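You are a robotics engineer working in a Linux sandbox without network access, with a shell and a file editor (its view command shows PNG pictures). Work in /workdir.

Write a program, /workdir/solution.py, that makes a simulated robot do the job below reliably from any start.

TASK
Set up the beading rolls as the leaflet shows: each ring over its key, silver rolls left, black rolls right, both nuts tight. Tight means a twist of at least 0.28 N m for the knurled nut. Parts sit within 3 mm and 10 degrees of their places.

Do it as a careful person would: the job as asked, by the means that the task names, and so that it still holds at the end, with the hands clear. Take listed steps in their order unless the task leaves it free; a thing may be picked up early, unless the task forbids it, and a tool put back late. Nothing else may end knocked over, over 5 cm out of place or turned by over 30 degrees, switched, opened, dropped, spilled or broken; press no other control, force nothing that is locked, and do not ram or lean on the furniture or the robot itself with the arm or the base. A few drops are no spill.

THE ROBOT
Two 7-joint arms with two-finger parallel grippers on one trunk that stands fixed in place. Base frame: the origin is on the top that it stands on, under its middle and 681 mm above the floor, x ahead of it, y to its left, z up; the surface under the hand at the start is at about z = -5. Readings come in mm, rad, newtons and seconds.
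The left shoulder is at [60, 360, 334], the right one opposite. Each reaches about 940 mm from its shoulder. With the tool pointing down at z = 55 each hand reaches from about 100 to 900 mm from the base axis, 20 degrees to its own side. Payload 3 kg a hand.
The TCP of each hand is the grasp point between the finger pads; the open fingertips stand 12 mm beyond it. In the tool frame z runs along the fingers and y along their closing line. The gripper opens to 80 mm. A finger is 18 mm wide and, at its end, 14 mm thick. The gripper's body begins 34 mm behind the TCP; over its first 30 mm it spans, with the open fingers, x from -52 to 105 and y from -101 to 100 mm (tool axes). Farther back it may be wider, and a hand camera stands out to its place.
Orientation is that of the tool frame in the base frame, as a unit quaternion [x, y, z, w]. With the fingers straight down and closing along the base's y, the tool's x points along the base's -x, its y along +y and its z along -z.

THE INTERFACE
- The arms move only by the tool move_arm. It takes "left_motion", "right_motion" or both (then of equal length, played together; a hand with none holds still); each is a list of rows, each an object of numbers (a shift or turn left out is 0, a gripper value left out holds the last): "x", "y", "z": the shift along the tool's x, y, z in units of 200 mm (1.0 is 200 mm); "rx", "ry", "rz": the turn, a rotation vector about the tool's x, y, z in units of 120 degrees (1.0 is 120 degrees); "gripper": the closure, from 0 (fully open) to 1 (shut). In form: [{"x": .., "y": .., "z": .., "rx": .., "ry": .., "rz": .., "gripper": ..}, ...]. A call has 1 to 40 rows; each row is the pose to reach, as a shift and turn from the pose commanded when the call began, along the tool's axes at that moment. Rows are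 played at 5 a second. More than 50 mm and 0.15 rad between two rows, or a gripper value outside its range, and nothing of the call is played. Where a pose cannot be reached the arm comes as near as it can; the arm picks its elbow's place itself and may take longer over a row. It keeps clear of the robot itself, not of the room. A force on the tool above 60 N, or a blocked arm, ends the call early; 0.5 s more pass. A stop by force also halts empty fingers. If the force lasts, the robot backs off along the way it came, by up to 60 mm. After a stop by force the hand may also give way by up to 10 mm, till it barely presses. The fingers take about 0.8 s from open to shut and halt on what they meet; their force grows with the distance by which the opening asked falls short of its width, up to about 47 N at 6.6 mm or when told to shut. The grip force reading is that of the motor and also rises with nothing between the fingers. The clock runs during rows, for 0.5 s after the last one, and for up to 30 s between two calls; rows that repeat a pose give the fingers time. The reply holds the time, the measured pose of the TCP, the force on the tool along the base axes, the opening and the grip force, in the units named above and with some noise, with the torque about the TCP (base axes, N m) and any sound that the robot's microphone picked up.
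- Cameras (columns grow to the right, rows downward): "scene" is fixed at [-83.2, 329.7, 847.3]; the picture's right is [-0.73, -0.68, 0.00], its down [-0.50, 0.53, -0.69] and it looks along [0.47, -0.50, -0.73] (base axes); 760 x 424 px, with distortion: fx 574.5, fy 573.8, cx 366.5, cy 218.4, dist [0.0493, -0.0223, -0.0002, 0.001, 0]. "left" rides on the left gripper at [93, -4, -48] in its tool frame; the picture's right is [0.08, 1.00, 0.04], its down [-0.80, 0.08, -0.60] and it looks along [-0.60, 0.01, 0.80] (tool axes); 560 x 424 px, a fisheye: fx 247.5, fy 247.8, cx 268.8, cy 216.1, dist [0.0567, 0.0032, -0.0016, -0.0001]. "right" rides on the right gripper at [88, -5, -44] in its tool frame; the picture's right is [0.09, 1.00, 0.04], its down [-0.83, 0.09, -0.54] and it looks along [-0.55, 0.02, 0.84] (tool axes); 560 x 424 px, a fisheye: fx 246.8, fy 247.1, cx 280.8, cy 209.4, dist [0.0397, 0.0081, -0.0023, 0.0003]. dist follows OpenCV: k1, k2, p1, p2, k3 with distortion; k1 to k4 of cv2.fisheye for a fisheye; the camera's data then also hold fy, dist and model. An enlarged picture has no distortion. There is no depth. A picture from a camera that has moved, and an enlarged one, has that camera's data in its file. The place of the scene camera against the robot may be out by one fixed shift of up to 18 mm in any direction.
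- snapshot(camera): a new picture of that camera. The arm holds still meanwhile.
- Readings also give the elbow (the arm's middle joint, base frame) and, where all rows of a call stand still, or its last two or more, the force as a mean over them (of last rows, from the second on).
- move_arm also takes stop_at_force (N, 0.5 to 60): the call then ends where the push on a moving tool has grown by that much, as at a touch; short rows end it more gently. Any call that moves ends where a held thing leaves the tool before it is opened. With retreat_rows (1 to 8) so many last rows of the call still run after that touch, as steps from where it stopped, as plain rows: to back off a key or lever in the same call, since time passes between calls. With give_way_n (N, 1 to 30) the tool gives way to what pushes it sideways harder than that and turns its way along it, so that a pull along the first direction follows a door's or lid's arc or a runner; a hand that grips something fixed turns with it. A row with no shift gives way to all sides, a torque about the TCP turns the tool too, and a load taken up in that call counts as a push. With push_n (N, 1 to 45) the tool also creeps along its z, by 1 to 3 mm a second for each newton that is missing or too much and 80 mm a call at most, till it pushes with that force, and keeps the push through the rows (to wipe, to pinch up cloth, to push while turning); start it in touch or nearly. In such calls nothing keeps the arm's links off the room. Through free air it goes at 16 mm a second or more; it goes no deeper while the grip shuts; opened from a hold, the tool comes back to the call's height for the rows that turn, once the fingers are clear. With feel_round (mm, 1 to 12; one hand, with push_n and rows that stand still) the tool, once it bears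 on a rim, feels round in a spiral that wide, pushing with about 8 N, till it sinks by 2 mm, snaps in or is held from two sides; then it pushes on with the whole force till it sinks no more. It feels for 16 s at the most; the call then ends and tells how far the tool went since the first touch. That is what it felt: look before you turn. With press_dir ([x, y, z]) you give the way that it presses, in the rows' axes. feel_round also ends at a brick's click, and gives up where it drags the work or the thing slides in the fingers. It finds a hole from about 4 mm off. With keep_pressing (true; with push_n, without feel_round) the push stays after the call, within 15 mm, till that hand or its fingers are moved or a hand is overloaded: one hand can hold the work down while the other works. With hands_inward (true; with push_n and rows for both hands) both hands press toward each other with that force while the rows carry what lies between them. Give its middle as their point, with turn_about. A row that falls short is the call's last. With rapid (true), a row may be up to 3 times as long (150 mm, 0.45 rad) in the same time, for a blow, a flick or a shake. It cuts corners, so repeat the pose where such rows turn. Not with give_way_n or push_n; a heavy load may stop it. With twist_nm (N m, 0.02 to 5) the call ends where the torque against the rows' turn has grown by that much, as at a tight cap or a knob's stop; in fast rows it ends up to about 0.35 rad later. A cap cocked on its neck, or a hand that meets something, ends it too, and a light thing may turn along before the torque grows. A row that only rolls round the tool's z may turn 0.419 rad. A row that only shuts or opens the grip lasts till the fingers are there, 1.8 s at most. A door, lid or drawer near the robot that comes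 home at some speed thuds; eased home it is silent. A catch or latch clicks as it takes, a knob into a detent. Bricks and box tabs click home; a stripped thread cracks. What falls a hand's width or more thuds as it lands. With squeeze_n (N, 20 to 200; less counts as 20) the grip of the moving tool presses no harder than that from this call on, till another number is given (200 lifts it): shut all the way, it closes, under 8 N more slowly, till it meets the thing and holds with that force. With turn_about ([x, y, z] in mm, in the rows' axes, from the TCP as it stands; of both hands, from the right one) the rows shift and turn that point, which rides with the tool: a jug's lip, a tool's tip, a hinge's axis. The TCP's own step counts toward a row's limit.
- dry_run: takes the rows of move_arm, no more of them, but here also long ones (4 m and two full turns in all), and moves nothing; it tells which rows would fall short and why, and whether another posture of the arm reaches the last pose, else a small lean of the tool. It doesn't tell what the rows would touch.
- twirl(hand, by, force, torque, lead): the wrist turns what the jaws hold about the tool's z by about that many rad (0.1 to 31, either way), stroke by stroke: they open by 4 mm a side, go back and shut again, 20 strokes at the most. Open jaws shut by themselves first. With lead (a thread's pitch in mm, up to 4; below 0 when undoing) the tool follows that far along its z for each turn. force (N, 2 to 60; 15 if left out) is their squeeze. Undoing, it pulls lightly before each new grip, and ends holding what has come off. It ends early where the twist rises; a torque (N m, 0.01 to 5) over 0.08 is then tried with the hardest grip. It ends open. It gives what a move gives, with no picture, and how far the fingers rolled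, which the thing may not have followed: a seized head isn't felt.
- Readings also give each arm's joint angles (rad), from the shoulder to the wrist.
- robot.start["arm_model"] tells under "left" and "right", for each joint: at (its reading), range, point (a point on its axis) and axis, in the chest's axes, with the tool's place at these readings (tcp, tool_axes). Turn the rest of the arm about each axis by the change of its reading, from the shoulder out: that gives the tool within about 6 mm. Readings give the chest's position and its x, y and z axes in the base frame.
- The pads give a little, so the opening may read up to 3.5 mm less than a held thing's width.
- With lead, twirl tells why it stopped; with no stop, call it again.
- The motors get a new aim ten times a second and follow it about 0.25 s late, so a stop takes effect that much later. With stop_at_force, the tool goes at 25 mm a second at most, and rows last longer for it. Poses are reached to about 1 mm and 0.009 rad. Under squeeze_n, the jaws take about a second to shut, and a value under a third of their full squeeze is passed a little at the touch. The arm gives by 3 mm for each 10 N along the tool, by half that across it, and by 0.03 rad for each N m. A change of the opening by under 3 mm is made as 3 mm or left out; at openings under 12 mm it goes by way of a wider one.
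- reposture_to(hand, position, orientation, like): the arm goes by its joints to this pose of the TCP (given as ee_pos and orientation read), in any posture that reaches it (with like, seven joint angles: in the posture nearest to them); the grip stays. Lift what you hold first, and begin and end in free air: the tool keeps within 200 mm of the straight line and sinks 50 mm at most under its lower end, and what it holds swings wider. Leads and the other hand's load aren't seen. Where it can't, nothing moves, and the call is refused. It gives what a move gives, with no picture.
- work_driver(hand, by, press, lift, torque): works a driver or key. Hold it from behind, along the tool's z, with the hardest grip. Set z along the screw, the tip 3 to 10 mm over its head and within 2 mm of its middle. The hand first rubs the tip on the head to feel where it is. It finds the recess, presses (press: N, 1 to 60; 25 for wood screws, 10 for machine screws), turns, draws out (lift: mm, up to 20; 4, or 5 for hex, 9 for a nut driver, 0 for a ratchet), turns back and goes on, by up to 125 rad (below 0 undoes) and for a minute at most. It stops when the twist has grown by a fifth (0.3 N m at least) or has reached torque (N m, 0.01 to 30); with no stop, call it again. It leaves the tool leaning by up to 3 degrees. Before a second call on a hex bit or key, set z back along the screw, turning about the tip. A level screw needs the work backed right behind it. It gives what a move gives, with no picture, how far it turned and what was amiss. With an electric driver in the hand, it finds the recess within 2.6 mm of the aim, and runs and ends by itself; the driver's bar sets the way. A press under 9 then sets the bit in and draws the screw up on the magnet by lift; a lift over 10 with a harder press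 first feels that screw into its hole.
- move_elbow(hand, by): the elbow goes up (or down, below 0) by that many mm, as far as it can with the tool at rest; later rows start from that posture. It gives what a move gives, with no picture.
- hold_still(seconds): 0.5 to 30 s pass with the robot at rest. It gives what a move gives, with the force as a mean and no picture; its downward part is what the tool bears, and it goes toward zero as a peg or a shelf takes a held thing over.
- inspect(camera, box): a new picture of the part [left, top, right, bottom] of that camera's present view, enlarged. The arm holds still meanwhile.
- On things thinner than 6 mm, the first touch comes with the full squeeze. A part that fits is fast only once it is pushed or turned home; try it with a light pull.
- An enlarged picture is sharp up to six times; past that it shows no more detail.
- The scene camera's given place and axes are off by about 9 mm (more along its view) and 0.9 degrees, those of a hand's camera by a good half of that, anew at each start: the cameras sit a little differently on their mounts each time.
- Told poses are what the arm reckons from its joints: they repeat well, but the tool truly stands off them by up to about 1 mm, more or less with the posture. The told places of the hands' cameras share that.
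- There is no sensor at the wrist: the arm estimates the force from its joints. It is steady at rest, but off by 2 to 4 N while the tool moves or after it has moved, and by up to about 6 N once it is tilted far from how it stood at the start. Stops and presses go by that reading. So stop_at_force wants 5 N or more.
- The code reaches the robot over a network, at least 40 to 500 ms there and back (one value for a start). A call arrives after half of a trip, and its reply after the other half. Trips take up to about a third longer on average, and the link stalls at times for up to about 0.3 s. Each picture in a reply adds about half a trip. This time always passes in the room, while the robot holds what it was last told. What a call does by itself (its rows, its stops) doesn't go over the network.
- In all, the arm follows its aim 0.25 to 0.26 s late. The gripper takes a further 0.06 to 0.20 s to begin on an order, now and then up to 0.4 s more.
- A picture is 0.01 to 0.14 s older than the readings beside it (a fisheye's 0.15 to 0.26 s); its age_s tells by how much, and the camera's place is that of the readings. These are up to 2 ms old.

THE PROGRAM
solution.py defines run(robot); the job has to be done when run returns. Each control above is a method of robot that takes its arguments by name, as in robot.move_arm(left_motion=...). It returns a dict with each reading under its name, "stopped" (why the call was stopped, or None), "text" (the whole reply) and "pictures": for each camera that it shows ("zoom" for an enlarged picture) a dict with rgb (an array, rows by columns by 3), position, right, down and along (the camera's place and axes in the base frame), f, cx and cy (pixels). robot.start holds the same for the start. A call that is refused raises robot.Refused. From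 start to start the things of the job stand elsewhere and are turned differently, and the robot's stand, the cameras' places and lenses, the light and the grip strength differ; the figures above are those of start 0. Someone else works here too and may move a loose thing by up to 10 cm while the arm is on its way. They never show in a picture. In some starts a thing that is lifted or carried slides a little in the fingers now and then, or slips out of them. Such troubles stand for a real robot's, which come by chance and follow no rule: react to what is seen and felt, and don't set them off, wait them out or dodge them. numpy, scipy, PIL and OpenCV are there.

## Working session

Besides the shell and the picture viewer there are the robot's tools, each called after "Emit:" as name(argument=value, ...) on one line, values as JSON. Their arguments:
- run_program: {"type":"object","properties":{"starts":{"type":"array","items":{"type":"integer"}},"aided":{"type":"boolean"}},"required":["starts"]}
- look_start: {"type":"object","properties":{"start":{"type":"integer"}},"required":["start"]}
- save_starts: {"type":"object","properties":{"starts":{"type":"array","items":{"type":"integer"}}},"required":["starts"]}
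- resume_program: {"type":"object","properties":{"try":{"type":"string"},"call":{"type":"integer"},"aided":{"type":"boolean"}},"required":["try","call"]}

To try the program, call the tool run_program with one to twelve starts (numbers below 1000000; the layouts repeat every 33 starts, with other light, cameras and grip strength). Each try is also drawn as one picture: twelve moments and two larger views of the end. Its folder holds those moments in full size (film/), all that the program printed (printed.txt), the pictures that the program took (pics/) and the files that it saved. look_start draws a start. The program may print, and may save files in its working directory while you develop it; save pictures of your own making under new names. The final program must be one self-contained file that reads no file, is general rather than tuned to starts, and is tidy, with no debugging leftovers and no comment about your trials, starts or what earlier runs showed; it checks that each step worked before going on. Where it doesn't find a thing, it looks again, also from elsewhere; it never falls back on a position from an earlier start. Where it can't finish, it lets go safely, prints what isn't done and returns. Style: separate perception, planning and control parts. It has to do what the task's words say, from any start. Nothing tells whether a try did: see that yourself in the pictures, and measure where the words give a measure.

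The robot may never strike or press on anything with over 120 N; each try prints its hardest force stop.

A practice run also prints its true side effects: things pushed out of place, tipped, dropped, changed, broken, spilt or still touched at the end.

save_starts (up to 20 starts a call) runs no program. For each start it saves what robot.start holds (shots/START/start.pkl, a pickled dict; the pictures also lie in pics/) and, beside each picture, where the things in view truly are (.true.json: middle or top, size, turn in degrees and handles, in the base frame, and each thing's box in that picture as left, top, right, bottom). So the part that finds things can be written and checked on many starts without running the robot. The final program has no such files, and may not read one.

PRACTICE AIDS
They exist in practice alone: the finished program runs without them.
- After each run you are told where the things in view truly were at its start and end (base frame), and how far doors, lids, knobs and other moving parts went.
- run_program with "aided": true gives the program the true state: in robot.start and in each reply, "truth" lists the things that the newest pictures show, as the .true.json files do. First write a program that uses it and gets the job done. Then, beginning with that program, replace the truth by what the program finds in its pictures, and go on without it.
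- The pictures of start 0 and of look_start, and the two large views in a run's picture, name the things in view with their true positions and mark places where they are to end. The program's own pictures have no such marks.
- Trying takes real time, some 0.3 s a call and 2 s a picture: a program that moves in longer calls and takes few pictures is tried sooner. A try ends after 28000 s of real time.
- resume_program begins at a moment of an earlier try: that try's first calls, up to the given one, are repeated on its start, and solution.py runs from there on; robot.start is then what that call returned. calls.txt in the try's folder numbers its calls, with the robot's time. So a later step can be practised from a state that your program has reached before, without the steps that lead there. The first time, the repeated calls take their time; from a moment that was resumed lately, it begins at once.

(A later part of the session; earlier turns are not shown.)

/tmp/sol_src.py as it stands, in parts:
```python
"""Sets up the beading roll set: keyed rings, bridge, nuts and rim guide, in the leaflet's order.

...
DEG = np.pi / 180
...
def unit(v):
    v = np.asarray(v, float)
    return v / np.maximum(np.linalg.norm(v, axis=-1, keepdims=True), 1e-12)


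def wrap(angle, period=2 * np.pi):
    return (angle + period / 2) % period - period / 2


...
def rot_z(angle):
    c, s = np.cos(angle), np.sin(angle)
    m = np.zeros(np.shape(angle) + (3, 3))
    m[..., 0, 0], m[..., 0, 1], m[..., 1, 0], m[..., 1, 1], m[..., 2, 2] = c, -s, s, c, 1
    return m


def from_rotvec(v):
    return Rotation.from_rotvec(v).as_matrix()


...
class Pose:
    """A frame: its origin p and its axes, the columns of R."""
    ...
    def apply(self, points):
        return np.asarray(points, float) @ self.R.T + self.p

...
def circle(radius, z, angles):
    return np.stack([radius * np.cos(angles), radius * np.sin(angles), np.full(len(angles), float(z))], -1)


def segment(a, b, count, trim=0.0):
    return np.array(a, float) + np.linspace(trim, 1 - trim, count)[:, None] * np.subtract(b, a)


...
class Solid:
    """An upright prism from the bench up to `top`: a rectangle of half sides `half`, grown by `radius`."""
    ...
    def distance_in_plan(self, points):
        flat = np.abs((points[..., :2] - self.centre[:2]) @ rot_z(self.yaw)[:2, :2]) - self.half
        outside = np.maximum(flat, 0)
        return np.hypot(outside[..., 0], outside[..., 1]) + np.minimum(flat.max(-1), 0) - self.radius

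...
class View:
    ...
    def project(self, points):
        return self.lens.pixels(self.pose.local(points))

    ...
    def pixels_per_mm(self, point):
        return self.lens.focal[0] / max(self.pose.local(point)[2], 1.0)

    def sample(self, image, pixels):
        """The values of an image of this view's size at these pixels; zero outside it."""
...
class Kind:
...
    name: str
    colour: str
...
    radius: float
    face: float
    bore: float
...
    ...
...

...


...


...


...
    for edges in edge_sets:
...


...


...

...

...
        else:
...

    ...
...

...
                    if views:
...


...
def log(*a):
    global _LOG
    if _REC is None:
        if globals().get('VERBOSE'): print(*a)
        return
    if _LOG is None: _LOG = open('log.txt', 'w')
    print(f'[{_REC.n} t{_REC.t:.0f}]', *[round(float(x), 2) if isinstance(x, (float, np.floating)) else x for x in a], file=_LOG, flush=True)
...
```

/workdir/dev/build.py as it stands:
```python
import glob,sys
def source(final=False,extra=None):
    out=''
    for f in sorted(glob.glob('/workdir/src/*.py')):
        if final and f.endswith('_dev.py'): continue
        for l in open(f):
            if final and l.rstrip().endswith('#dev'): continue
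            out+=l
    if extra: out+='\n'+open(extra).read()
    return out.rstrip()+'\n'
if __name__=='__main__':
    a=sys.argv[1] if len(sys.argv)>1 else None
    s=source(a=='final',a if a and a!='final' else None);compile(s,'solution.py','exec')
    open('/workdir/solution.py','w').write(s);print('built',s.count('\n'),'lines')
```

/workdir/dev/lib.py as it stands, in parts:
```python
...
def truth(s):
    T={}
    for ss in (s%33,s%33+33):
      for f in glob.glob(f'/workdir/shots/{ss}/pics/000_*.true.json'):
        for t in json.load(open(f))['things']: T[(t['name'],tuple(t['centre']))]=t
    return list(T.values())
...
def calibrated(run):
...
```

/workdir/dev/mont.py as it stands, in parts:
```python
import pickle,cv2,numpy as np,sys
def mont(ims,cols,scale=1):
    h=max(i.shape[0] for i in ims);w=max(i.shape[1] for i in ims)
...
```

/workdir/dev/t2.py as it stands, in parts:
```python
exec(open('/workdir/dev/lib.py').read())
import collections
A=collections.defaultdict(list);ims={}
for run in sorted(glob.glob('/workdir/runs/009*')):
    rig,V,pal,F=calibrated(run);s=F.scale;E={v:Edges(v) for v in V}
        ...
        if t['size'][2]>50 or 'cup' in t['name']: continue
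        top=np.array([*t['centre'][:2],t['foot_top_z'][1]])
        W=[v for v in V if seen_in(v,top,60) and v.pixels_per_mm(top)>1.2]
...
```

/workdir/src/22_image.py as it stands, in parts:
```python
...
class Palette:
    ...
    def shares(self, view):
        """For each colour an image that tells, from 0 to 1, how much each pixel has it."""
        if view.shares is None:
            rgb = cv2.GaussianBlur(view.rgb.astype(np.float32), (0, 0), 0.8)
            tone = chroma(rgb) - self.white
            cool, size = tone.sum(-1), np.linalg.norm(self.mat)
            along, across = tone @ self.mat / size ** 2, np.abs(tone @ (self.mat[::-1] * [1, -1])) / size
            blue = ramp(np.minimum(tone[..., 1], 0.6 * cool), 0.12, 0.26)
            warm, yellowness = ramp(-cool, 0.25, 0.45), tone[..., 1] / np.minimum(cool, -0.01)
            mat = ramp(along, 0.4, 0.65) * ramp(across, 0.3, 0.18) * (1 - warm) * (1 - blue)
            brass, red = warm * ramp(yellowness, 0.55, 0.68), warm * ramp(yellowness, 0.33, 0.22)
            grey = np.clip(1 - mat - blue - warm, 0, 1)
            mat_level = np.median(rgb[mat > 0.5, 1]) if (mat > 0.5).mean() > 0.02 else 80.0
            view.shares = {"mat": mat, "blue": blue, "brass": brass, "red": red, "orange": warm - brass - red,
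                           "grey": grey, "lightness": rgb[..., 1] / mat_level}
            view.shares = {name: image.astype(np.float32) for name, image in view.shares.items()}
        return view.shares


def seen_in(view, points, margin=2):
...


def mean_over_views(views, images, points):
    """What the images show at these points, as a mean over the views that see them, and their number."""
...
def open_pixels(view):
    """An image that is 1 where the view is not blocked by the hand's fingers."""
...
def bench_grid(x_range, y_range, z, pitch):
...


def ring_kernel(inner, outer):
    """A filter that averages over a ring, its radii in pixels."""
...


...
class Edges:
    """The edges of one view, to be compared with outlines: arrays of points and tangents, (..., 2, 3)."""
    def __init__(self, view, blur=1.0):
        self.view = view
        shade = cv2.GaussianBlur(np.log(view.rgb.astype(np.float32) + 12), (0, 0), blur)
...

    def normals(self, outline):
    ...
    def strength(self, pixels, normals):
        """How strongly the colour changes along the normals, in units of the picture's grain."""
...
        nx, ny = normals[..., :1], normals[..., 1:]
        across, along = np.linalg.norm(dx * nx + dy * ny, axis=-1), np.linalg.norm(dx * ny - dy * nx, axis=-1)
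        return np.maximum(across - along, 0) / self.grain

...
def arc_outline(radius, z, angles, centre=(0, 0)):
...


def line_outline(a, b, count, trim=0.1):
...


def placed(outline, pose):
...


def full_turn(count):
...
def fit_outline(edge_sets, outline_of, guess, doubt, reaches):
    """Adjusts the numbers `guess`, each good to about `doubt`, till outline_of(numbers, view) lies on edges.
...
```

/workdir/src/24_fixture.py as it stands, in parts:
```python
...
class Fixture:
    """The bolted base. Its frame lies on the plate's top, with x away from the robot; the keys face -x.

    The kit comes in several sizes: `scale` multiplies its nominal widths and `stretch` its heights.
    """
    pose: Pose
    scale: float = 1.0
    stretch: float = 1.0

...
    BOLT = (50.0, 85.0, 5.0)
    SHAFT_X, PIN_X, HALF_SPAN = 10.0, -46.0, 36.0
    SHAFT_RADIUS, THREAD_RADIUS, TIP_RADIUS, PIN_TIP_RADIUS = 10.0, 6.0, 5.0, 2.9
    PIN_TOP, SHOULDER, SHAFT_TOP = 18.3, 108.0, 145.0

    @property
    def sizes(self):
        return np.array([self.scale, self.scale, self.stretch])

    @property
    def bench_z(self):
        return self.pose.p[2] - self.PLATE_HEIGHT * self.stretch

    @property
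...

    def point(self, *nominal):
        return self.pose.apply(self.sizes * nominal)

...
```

```bash
cd /workdir; python3 - <<'E'
s=open('src/22_image.py').read()
s=s.replace('''        self.slope = np.concatenate([cv2.Sobel(shade, cv2.CV_32F, *order, scale=blur / 8)
                                     for order in ((1, 0), (0, 1))], -1)
        self.grain = max(float(np.median(np.linalg.norm(self.slope[::4, ::4], axis=-1))), 0.004)
''','''        self.slopes = [cv2.Sobel(shade, cv2.CV_32F, *order, scale=blur / 8) for order in ((1, 0), (0, 1))]
        self.grain = max(float(np.median(np.linalg.norm(np.dstack(self.slopes)[::4, ::4], axis=-1))), 0.004)
''').replace("dx, dy = self.view.sample(self.slope[..., :3], pixels), self.view.sample(self.slope[..., 3:], pixels)","dx, dy = (self.view.sample(slope, pixels) for slope in self.slopes)")
open('src/22_image.py','w').write(s)
s=open('src/24_fixture.py').read()
s=s.replace("PLATE_HALF, PLATE_HEIGHT = (65.0, 100.0), 20.0","PLATE_HALF, PLATE_HEIGHT = (65.0, 100.0), 21.0")
open('src/24_fixture.py','w').write(s)
E
cat > src/26_parts.py <<'E'
# ======================================================================================
# Perception: the loose parts
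# ======================================================================================

@dataclass(frozen=True)
class Kind:
    """What a part looks like. Round parts have one bore; bars have two, `half_span` from their middle."""
    name: str
    colour: str
    height: float
    radius: float
    face: float
    bore: float
    keyway: tuple = None
    half_length: float = 0.0
    half_span: float = 0.0

    def sized(self, fixture):
        s = fixture.scale
        return Kind(self.name, self.colour, self.height * fixture.stretch, self.radius * s, self.face * s,
                    self.bore * s, self.keyway and (self.keyway[0] * s, self.keyway[1] * s),
                    self.half_length * s, self.half_span * s)

    @property
    def is_bar(self):
        return self.half_length > 0

    def rim_outline(self, count):
        """The outer edge of the top face. A part's frame lies on that face, x toward the keyway or along the bar."""
        if not self.is_bar:
            return arc_outline(self.face, 0, full_turn(count))
        corners = np.array([(1, 1, 0), (-1, 1, 0), (-1, -1, 0), (1, -1, 0)]) * [self.half_length, self.face, 0]
        return np.concatenate([line_outline(corners[i - 1], corners[i], count // (3 if i % 2 else 6))
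                               for i in range(4)])

    def bore_outline(self, count):
        if self.is_bar:
            return np.concatenate([arc_outline(self.bore, 0, full_turn(count // 2), (end * self.half_span, 0))
                                   for end in (1, -1)])
        gap = 0.4 if self.keyway else np.pi / count
        return arc_outline(self.bore, 0, np.linspace(gap, 2 * np.pi - gap, count))

    def keyway_outline(self, count):
        if not self.keyway:
            return np.zeros((0, 2, 3))
        depth, half = self.keyway
        corners = [(self.bore, half, 0), (depth, half, 0), (depth, -half, 0), (self.bore, -half, 0)]
        return np.concatenate([line_outline(a, b, count // 3, 0.2) for a, b in zip(corners, corners[1:])])

    def outline(self, count=48):
        return np.concatenate([self.rim_outline(count), self.bore_outline(count), self.keyway_outline(count // 3)])


KEYWAY = (13.3, 3.0)
LONG_SPACER = Kind("long spacer", "grey", 26, 17.8, 17.6, 10.4, KEYWAY)
SHORT_SPACER = Kind("short spacer", "grey", 16, 17.8, 17.6, 10.4, KEYWAY)
TRIPLE_RIDGED = Kind("triple ridged roll", "grey", 26, 26.0, 24.0, 10.4, KEYWAY)
TWIN_RIDGED = Kind("twin ridged roll", "grey", 30, 26.5, 24.0, 10.4, KEYWAY)
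TRIPLE_GROOVED = Kind("triple grooved roll", "grey", 26, 27.2, 27.0, 10.4, KEYWAY)
TWIN_GROOVED = Kind("twin grooved roll", "grey", 30, 27.2, 27.0, 10.4, KEYWAY)
BUSH = Kind("brass bush", "brass", 16, 19.7, 19.4, 10.4, KEYWAY)
NUT = Kind("knurled nut", "red", 18, 18.0, 17.5, 6.5)
BRIDGE = Kind("steady bridge", "blue", 16, 16.0, 16.0, 6.8, None, 58.0, 36.0)
GUIDE = Kind("rim guide", "orange", 30, 11.0, 11.0, 4.5, None, 55.0, 36.0)
KINDS = (LONG_SPACER, SHORT_SPACER, TRIPLE_RIDGED, TWIN_RIDGED, TRIPLE_GROOVED, TWIN_GROOVED, BUSH, NUT, BRIDGE, GUIDE)


@dataclass(eq=False)
class Part:
    kind: Kind
    pose: Pose
    quality: float = 0.0

    @property
    def solid(self):
        kind, pose = self.kind, self.pose
        if kind.is_bar:
            return Solid(pose.p[:2], pose.p[2], 0, (kind.half_length, kind.radius), pose.yaw)
        return Solid(pose.p[:2], pose.p[2], kind.radius)


def offsets(**ranges):
    """All combinations of the given values of x, y, z, rx, ry and rz, as rows of six."""
    values = [np.atleast_1d(ranges.get(name, 0.0)) for name in ("x", "y", "z", "rx", "ry", "rz")]
    return np.stack(np.meshgrid(*values, indexing="ij"), -1).reshape(-1, 6)


def about(reach, step):
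    return np.arange(-np.ceil(reach / step), np.ceil(reach / step) + 1) * step


def nudged(pose, change, axes):
    return Pose(pose.p + axes @ change[:3], from_rotvec(axes @ change[3:]) @ pose.R)


def search_outline(outline, pose, edge_sets, changes, axes=np.eye(3)):
    """The pose, out of those nudged by `changes` along `axes`, in which an outline lies best on edges."""
    turned = from_rotvec(changes[:, 3:] @ axes.T) @ pose.R
    trials = np.einsum("nij,mkj->nmki", turned, outline)
    trials[:, :, 0] += (pose.p + changes[:, :3] @ axes.T)[:, None]
    scores = sum((edges.support(trials) * edges.view.sample(open_pixels(edges.view), edges.view.project(trials[:, :, 0])))
                 .mean(1) for edges in edge_sets)
    return nudged(pose, changes[scores.argmax()], axes)


def fit_pose(outline, pose, edge_sets, doubt, reaches, axes=np.eye(3)):
    """Refines a pose along those `axes` that have a doubt. Returns it with the outline's support in each view."""
    free = np.eye(6)[np.flatnonzero(doubt)]
    change, borne = fit_outline(edge_sets, lambda c, _: placed(outline, nudged(pose, c @ free, axes)),
                                np.zeros(len(free)), free @ doubt, reaches)
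    return nudged(pose, change @ free, axes), borne


def turn_to_keyway(kind, pose, edge_sets):
    """The ring's pose turned to where its face is broken by the keyway, and how clearly that place stands out."""
    turns = full_turn(180)
    depth, half = kind.keyway
    notch = np.array([(x, y, 0) for x in np.linspace(kind.bore + 0.9, depth - 0.5, 3) for y in about(0.7 * half, 0.35 * half)])
    notches = pose.apply(np.einsum("nij,mj->nmi", rot_z(turns), notch))
    outlines = placed(np.einsum("nij,mkj->nmki", rot_z(turns), kind.keyway_outline(12)), pose)
    score = np.zeros(len(turns))
    for edges in edge_sets:
        view = edges.view
        shade = np.log(view.sample(view.rgb, view.project(notches)).mean((1, 2)) + 12)
        usual = ndimage.median_filter(shade, 61, mode="wrap")
        evidence = np.clip(usual - shade, -0.1, 0.8) + 0.6 * edges.support(outlines).mean(1)
        score += evidence * seen_in(view, notches).all(1) * min(view.pixels_per_mm(pose.p), 3)
    best = score.argmax()
    rival = score[np.abs(wrap(turns - turns[best])) > 0.6].max()
    return Pose(pose.p, pose.R @ rot_z(turns[best])), 1 - rival / max(score[best], 1e-6)


def locate(kind, pose, edge_sets, reach, rise=3.0):
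    """Fits a part that stands upright within `reach` of a pose, its top within about `rise` of that height."""
    sharpness = max(edges.view.pixels_per_mm(pose.p) for edges in edge_sets)
    step = max(1.5 / sharpness, reach / 9)
    plain = np.concatenate([kind.rim_outline(24), kind.bore_outline(16)])
    turns = about(0.08, 0.02) if kind.is_bar else 0.0
    pose = search_outline(plain, pose, edge_sets, offsets(x=about(reach, step), y=about(reach, step), rz=turns))
    plain = np.concatenate([kind.rim_outline(48), kind.bore_outline(48)])
    wide = max(2.5, 1.2 * sharpness)
    pose, borne = fit_pose(plain, pose, edge_sets, np.array([4, 4, rise, 0, 0, 0.1 * kind.is_bar]), (wide, 0.7 * wide, 2))
    if kind.keyway:
        pose, _ = turn_to_keyway(kind, pose, edge_sets)
        pose, _ = fit_pose(kind.keyway_outline(15), pose, edge_sets, np.array([0, 0, 0, 0, 0, 0.1]), (2,))
    support = [np.sqrt(np.nan_to_num(b[:48], nan=0.2).mean() * np.nan_to_num(b[48:], nan=0.2).mean()) for b in borne]
    return Part(kind, pose, float(np.mean(sorted(support)[-2:])))


def bar_spots(kind, share, grid, pitch):
    labels, count = ndimage.label(ndimage.binary_fill_holes(share > 0.4))
    for label in range(1, count + 1):
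        patch = grid[labels == label]
        if 0.45 < len(patch) * pitch ** 2 / (4 * kind.half_length * kind.radius) < 3:
            centre, sides, angle = cv2.minAreaRect(patch[:, :2].astype(np.float32))
            if max(sides) > 1.3 * kind.half_length:
                yield Pose((*centre, patch[0, 2]), rot_z(angle * DEG + (sides[0] < sides[1]) * np.pi / 2))


def ring_spots(kind, share, grid, pitch):
    kernels = [ring_kernel(a / pitch, b / pitch) for a, b in ((kind.bore, kind.face), (kind.radius + 3, kind.radius + 10))]
    score = cv2.filter2D(share, -1, kernels[0]) - cv2.filter2D(share, -1, kernels[1])
    peaks = (score == ndimage.maximum_filter(score, int(2 * kind.radius / pitch))) & (score > 0.22)
    return [Pose(point) for point in grid[peaks]]


class PartFinder:
    """Finds the parts that stand on the bench in a set of views."""

    def __init__(self, views, palette, fixture):
        self.views, self.palette, self.fixture = views, palette, fixture
        self.edges = {view: Edges(view) for view in views}

    def face_share(self, view, name, kind, pose):
        """The middle value of a colour image over the top face."""
        if kind.is_bar:
            face = segment((-0.6 * kind.half_span, 0, 0), (0.6 * kind.half_span, 0, 0), 16)
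        else:
            face = circle((kind.bore + 2 * kind.face) / 3, 0, full_turn(16))
        return float(np.median(view.sample(self.palette.shares(view)[name], view.project(pose.apply(face)))))

    def mat_round(self, view, kind, pose):
        around = replace(kind, face=kind.radius + 8, half_length=kind.half_length and kind.half_length + 8)
        pixels = view.project(pose.apply(around.rim_outline(24)[:, 0]))
        return float(view.sample(self.palette.shares(view)["mat"], pixels).mean())

    def clear_views(self, kind, pose):
        """The best few views that show the kind's colour at a pose, with mat round it."""
        views = [view for view in self.views if seen_in(view, pose.p, 0.8 * kind.face * view.pixels_per_mm(pose.p))
                 and self.face_share(view, kind.colour, kind, pose) > 0.4 and self.mat_round(view, kind, pose) > 0.25]
        return sorted(views, key=lambda v: -v.pixels_per_mm(pose.p) * unit(v.pose.p - pose.p)[2] ** 3)[:5]

    def find(self, kinds, x_range, y_range):
        """All parts of these kinds within the ranges, the clearest first."""
        pitch, found = 3.0, []
        for colour, height in dict.fromkeys((kind.colour, kind.height) for kind in kinds):
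            grid = bench_grid(x_range, y_range, self.fixture.bench_z + height, pitch)
            share, _ = mean_over_views(self.views, [self.palette.shares(v)[colour] for v in self.views], grid)
            share *= self.fixture.plate.distance_in_plan(grid) > 4
            for kind in (k for k in kinds if (k.colour, k.height) == (colour, height)):
                for spot in (bar_spots if kind.is_bar else ring_spots)(kind, share, grid, pitch):
                    views = self.clear_views(kind, spot)
                    if views:
                        part = locate(kind, spot, [self.edges[view] for view in views], 7)
                        part.lightness = np.median([self.face_share(v, "lightness", kind, part.pose) for v in views])
                        part.rise = part.pose.p[2] - spot.p[2]
                        part.nv = len(views)
                        found.append(part)
        return sorted(found, key=lambda part: -part.quality)


E
python3 - <<'E'
s=open('/workdir/src/24_fixture.py').read()
s=s.replace('''    def point(self, *nominal):''','''    @property
    def plate(self):
        return Solid(self.pose.p[:2], self.point(*self.BOLT)[2], 0, self.scale * np.array(self.PLATE_HALF), self.pose.yaw)

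    def point(self, *nominal):''')
open('/workdir/src/24_fixture.py','w').write(s)
E
cat > dev/t3.py <<'E'
exec(open('/workdir/dev/lib.py').read())
import time
for run in sorted(glob.glob('/workdir/runs/009*'))[:3]:
    rig,V,pal,F=calibrated(run);t=time.time();T=truth(int(run.split('start')[1]))
    found=PartFinder(V[:-2],pal,F).find([k.sized(F) for k in KINDS],(-60,760),(-1000,620));print(run,time.time()-t,len(found))
    groups=[]
    for p in found:
        for g in groups:
            if np.linalg.norm((g[0].pose.p-p.pose.p)[:2])<20: g.append(p);break
        else: groups.append([p])
    for g in groups[:19]:
        p=g[0];t=min(T,key=lambda t:np.linalg.norm(p.pose.p[:2]-t['centre'][:2]));d=p.pose.p-[*t['centre'][:2],t['foot_top_z'][1]]
        ok=np.linalg.norm(d[:2])<15
        print(f"{t['name'] if ok else '---':20s}",d.round(1) if ok else p.pose.p.round(),'yaw %4.0f'%(wrap(p.pose.yaw-(t['yaw']-(0 if p.kind.is_bar else 90))*DEG,np.pi if p.kind.is_bar else 2*np.pi)/DEG),'L%.1f n%d'%(p.lightness,p.nv),' | '.join(f'{q.kind.name[:10]} {q.quality:.2f} {q.rise:.1f}' for q in g[:3]))
E
python3 dev/t3.py
```

```text
/workdir/runs/009_start1 12.760642528533936 316
short spacer         [ 0.5 -0.3 -1.2] yaw   12 L1.3 n5 short spac 0.86 -1.3 | long space 0.84 -12.3
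brass bush           [ 0.5  0.7 -0.4] yaw   -2 L1.8 n5 brass bush 0.84 -0.5
long spacer          [-1.  -0.4 -2.1] yaw    2 L1.4 n5 short spac 0.84 8.8 | long space 0.83 -2.6 | triple rid 0.32 -1.1
brass bush           [-0.7 -0.6 -1.4] yaw   -6 L0.8 n3 brass bush 0.81 -1.5
long spacer          [ 0.   0.4 -1. ] yaw    2 L1.4 n5 long space 0.80 -1.5 | short spac 0.79 9.9 | triple rid 0.33 1.0
rim guide            [-0.1  0.1  0.1] yaw   -0 L1.1 n5 rim guide 0.79 -0.1
short spacer         [-0.4 -0.1 -1.6] yaw   -2 L0.9 n5 short spac 0.77 -1.7 | triple rid 0.36 2.0 | long space 0.35 0.7
twin ridged roll     [0.3 0.3 0.7] yaw    0 L1.7 n5 twin ridge 0.73 0.5 | triple rid 0.73 5.1 | triple gro 0.63 0.9
knurled nut          [-0.7  0.4 -0.4] yaw   -7 L0.5 n5 knurled nu 0.72 -0.8
triple ridged roll   [-0.7  0.1 -4. ] yaw  -16 L1.2 n5 triple gro 0.71 -4.5 | twin groov 0.68 -5.2 | triple rid 0.52 -1.5
steady bridge        [-1.1 -1.6 -0.6] yaw    0 L0.7 n3 steady bri 0.71 -0.7
twin grooved roll    [-0.9 -1.  -2.1] yaw    4 L0.5 n4 twin groov 0.70 -2.2 | triple gro 0.69 1.8 | twin ridge 0.33 -0.2
knurled nut          [-0.2 -0.1 -0.8] yaw   14 L0.7 n4 knurled nu 0.69 -1.2
triple grooved roll  [-1.   0.  -0.3] yaw    3 L0.5 n5 twin groov 0.59 -5.5 | triple gro 0.58 -1.2 | triple rid 0.43 0.8
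cup lid              [ 2.4  1.6 -1.7] yaw  -32 L1.3 n4 triple gro 0.50 -4.2 | triple rid 0.40 1.3 | short spac 0.40 -5.0
---                  [186. 376.  19.] yaw    2 L1.4 n4 triple gro 0.49 -7.3 | twin groov 0.45 -2.5 | triple rid 0.40 -3.8
---                  [303. 289.  24.] yaw   -5 L1.5 n4 triple rid 0.46 -2.5 | twin ridge 0.45 -7.6 | triple gro 0.43 -7.7
---                  [ 713. -675.   26.] yaw  179 L1.1 n1 triple rid 0.46 -0.7 | twin ridge 0.45 -1.2 | long space 0.45 -0.6
---                  [328. 530.  13.] yaw  -98 L0.9 n2 short spac 0.42 -1.8 | long space 0.41 2.4 | twin ridge 0.20 4.0
/workdir/runs/009_start2 12.242091178894043 282
brass bush           [ 0.1  0.5 -0.5] yaw   -3 L1.3 n5 brass bush 0.84 -0.2
brass bush           [1.8 1.2 7.1] yaw  -87 L1.1 n4 brass bush 0.83 7.4
short spacer         [ 0.6 -0.4 -0.7] yaw   -2 L1.5 n5 long space 0.82 -10.0 | short spac 0.82 -0.5
knurled nut          [ 1.5  1.2 -3. ] yaw   49 L0.5 n4 knurled nu 0.82 -2.7
long spacer          [-0.3  0.8 -0.8] yaw   -3 L1.0 n5 long space 0.81 -0.2 | short spac 0.58 -3.6
short spacer         [ 1.  -0.2 -1.5] yaw    6 L0.7 n5 short spac 0.81 -1.2 | long space 0.46 -2.4
knurled nut          [ 1.7  0.8 -3.9] yaw -121 L0.5 n5 knurled nu 0.80 -3.5
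rim guide            [-0.4 -0.8 -3.5] yaw   -0 L1.1 n5 rim guide 0.78 -2.7
long spacer          [-0.1  0.9 -0.6] yaw    3 L0.9 n5 long space 0.78 0.0 | short spac 0.78 6.7 | twin ridge 0.47 1.2
twin grooved roll    [ 0.3 -0.4 -2.3] yaw    1 L0.6 n5 twin groov 0.74 -1.5 | triple gro 0.73 2.3 | twin ridge 0.26 2.8
steady bridge        [ 2.7  0.1 -4.3] yaw   -0 L0.6 n5 steady bri 0.73 -4.0
twin ridged roll     [0.1 0.3 1.6] yaw   26 L1.4 n4 twin ridge 0.71 2.3 | triple rid 0.71 6.1 | twin groov 0.66 -5.4
triple grooved roll  [-0.4  1.1 -0.6] yaw   -5 L0.5 n5 triple gro 0.71 0.0 | twin groov 0.71 -3.8 | twin ridge 0.49 -4.7
triple ridged roll   [ 1.8 -0.1 -3.7] yaw   -1 L1.2 n5 triple gro 0.69 -3.1 | twin groov 0.65 -6.1 | twin ridge 0.57 -3.0
---                  [414. 307.  19.] yaw  -94 L1.6 n5 triple rid 0.53 -4.4 | short spac 0.46 1.1 | long space 0.42 2.4
---                  [219. 318.  21.] yaw  110 L1.6 n5 triple rid 0.52 -2.5 | twin groov 0.50 1.3 | twin ridge 0.48 -6.4
---                  [367. 523.  27.] yaw  154 L0.7 n4 long space 0.48 3.2 | short spac 0.42 2.1 | short spac 0.40 2.3
---                  [302. 393.  20.] yaw   96 L1.6 n4 triple rid 0.46 -3.2 | triple gro 0.46 -5.3 | short spac 0.44 2.1
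---                  [  62. -446.   10.] yaw   53 L0.9 n3 long space 0.31 -13.4 | short spac 0.31 -4.7 | twin ridge 0.15 -7.2
/workdir/runs/009_start28 10.981513977050781 257
brass bush           [ 0.2  0.4 -0.5] yaw   -3 L1.8 n5 brass bush 0.90 -1.0
long spacer          [ 0.1  0.5 -1.5] yaw    5 L1.3 n5 long space 0.88 -2.0 | short spac 0.88 2.0
knurled nut          [ 0.4 -0.3 -0.6] yaw   74 L1.1 n5 knurled nu 0.84 -0.9
long spacer          [ 0.5  0.3 -1.8] yaw   -0 L1.3 n5 short spac 0.83 6.7 | long space 0.82 -2.4
rim guide            [ 1.  -0.2  0.7] yaw    0 L1.3 n2 rim guide 0.82 -0.3
knurled nut          [0.4 0.  0.4] yaw   75 L0.6 n4 knurled nu 0.82 0.2
short spacer         [0.  0.3 0. ] yaw    4 L1.0 n5 short spac 0.81 -0.5 | long space 0.51 -2.8
short spacer         [0.1 0.4 0. ] yaw    3 L1.1 n5 short spac 0.78 -0.5 | long space 0.78 -9.4 | twin ridge 0.41 -27.6
steady bridge        [ 0.8 -0.7 -0.4] yaw    0 L1.1 n4 steady bri 0.78 -0.9
brass bush           [ 0.4 -0.5 -0.1] yaw   -1 L1.8 n5 brass bush 0.77 -0.6
triple ridged roll   [ 0.1  0.3 -1.3] yaw   -6 L1.6 n3 triple gro 0.71 -1.8 | twin groov 0.71 -5.4 | triple rid 0.60 3.3
twin grooved roll    [ 0.5 -0.2  0.4] yaw    9 L0.7 n5 twin groov 0.69 -0.6 | triple gro 0.69 2.8 | twin ridge 0.44 -2.1
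twin ridged roll     [ 0.1 -0.  -1.7] yaw    3 L1.5 n5 twin groov 0.65 -2.7 | triple gro 0.65 0.6 | twin ridge 0.62 -1.4
triple grooved roll  [1.  0.8 0.3] yaw    3 L0.5 n5 triple gro 0.65 -0.2 | twin groov 0.65 -3.6 | twin ridge 0.22 0.7
---                  [314. 490.  14.] yaw  -16 L1.9 n4 triple rid 0.52 -5.5 | triple gro 0.49 -0.3 | short spac 0.47 2.6
---                  [406. 455.  19.] yaw  -20 L1.5 n4 twin groov 0.49 -3.7 | long space 0.49 1.6 | triple rid 0.48 1.5
---                  [242. 545.  20.] yaw -170 L2.0 n2 triple gro 0.46 0.4 | twin ridge 0.44 -7.8 | long space 0.40 6.0
---                  [227. 558.   2.] yaw   29 L2.2 n2 short spac 0.42 -8.7
---                  [ -2. -33.  30.] yaw -154 L0.7 n1 triple rid 0.39 10.5 | twin ridge 0.27 8.6 | twin groov 0.22 -1.2
```

```bash
cd /workdir && ls -la . src exp dev && wc -l src/* && cat dev/build.py dev/lib.py
```

```text
.:
total 76
drwxr-xr-x 10 agent agent  4096 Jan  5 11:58 .
drwxr-xr-x 22 root  root   4096 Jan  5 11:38 ..
drwxr-xr-x  2 agent agent  4096 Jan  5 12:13 dev
drwxr-xr-x  2 agent agent  4096 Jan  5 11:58 exp
drwxr-xr-x  2 agent agent  4096 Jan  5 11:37 pics
drwxr-xr-x 12 agent agent  4096 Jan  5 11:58 runs
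drwxr-xr-x 38 agent agent  4096 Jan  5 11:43 shots
-rw-r--r--  1 agent agent 32142 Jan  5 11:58 solution.py
drwxr-xr-x  2 agent agent  4096 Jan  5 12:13 src
drwxr-xr-x  3 agent agent  4096 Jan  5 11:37 start0
drwxr-xr-x  2 agent agent  4096 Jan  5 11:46 view

dev:
total 56
drwxr-xr-x  2 agent agent 4096 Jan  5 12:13 .
drwxr-xr-x 10 agent agent 4096 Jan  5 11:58 ..
-rw-r--r--  1 agent agent 2671 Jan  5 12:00 ba0.py
-rw-r--r--  1 agent agent 3002 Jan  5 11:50 base.py
-rw-r--r--  1 agent agent  593 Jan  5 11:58 build.py
-rw-r--r--  1 agent agent 1913 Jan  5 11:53 kin0.py
-rw-r--r--  1 agent agent 1763 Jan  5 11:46 lay.py
-rw-r--r--  1 agent agent 2433 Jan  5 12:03 lib.py
-rw-r--r--  1 agent agent  664 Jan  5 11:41 mont.py
-rw-r--r--  1 agent agent  326 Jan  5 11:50 show.py
-rw-r--r--  1 agent agent  880 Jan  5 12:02 t1.py
-rw-r--r--  1 agent agent 1355 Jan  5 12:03 t2.py
-rw-r--r--  1 agent agent  997 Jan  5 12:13 t3.py
-rw-r--r--  1 agent agent 1264 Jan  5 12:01 tones.py

exp:
total 12
drwxr-xr-x  2 agent agent 4096 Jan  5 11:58 .
drwxr-xr-x 10 agent agent 4096 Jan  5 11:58 ..
-rw-r--r--  1 agent agent 2745 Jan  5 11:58 survey.py

src:
total 88
drwxr-xr-x  2 agent agent  4096 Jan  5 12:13 .
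drwxr-xr-x 10 agent agent  4096 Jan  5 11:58 ..
-rw-r--r--  1 agent agent   669 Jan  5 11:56 00_head.py
-rw-r--r--  1 agent agent  6915 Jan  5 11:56 10_geometry.py
-rw-r--r--  1 agent agent  1020 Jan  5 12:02 12_solid.py
-rw-r--r--  1 agent agent  3674 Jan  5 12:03 20_camera.py
-rw-r--r--  1 agent agent  9857 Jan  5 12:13 22_image.py
-rw-r--r--  1 agent agent  8706 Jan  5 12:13 24_fixture.py
-rw-r--r--  1 agent agent 10947 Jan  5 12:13 26_parts.py
-rw-r--r--  1 agent agent 10668 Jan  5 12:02 40_planner.py
-rw-r--r--  1 agent agent  4763 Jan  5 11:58 50_control.py
-rw-r--r--  1 agent agent  1753 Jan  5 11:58 95_dev.py
   24 src/00_head.py
  170 src/10_geometry.py
   27 src/12_solid.py
   91 src/20_camera.py
  198 src/22_image.py
  172 src/24_fixture.py
  211 src/26_parts.py
  206 src/40_planner.py
  101 src/50_control.py
   34 src/95_dev.py
 1234 total
import glob,sys
def source(final=False,extra=None):
    out=''
    for f in sorted(glob.glob('/workdir/src/*.py')):
        if final and f.endswith('_dev.py'): continue
        for l in open(f):
            if final and l.rstrip().endswith('#dev'): continue
            out+=l
    if extra: out+='\n'+open(extra).read()
    return out.rstrip()+'\n'
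if __name__=='__main__':
    a=sys.argv[1] if len(sys.argv)>1 else None
    s=source(a=='final',a if a and a!='final' else None);compile(s,'solution.py','exec')
    open('/workdir/solution.py','w').write(s);print('built',s.count('\n'),'lines')
import sys,glob,pickle,json,os
sys.path.insert(0,'/workdir/dev')
from build import source
from mont import mont
open('/tmp/sol_src.py','w').write(source())
exec(compile(source(),'/tmp/sol_src.py','exec'))
def records(run,pics=True):
    if not os.path.isdir(str(run)): run=sorted(glob.glob(f'/workdir/runs/{run}*'))[-1]
    f=open(run+'/rec.pkl','rb')
    while True:
        try: n,name,kw,r=pickle.load(f)
        except Exception: return
        if pics is True or n==0 or (pics and n in pics):
            for p in r.get('pictures',{}).values(): p['rgb']=cv2.imdecode(p['rgb'],1)
        yield n,name,kw,r
class _R: pass
def load(run,pics=True):
    """rig and views {call number: View}"""
    views={}
    for n,name,kw,r in records(run,pics):
        if name=='start': R=_R();R.start=r;rig=Rig(R)
        elif name=='inspect' and 'refused' not in r and kw['camera']!='scene' and (pics is True or n in pics):
            v=View(r['pictures']['zoom'],rig.cameras[kw['camera']],rig.opening(kw['camera']));v.hand=kw['camera'];v.n=n;v.truth=r.get('truth');v.q={h:rig.joints(h) for h in HANDS};views[n]=v
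        else: rig.readings.update(r)
    return rig,views
def truth(s):
    T={}
    for ss in (s%33,s%33+33):
      for f in glob.glob(f'/workdir/shots/{ss}/pics/000_*.true.json'):
        for t in json.load(open(f))['things']: T[(t['name'],tuple(t['centre']))]=t
    return list(T.values())
def save(ims,cols=3,scale=1,name='m'):
    cv2.imwrite(f'/workdir/view/{name}.png',mont([np.ascontiguousarray(i[...,::-1]) if i.ndim==3 else i for i in ims],cols,scale))
def tag(im,t):
    im=im.copy();cv2.putText(im,str(t),(3,18),0,.7,(255,255,0),2);return im
def dots(im,px,c=(255,0,0),r=1):
    for u in np.reshape(px,(-1,2)):
        if np.abs(u).max()<3000: cv2.circle(im,(int(round(u[0]*16)),int(round(u[1]*16))),int(r*16),c,-1,cv2.LINE_AA,4)
    return im
def calibrated(run):
    rig,V=load(run);V=list(V.values());pal=Palette(V[:9])
    if not os.path.exists(run+'/cal.pkl'):
        F=find_plate(V[:9],pal);F=calibrate(F,[v for v in V[:-2] if seen_in(v,F.pose.p)],pal)
        pickle.dump((F.pose.p,F.pose.R,F.scale,F.stretch,{h:(c.correction.p,c.correction.R) for h,c in rig.cameras.items()}),open(run+'/cal.pkl','wb'))
    p,R,s,k,C=pickle.load(open(run+'/cal.pkl','rb'))
    for h in C: rig.cameras[h].correction=Pose(*C[h]);rig.cameras[h].doubt=1.5
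    for v in V: v.open=None
    return rig,V,pal,Fixture(Pose(p,R),s,k)
```

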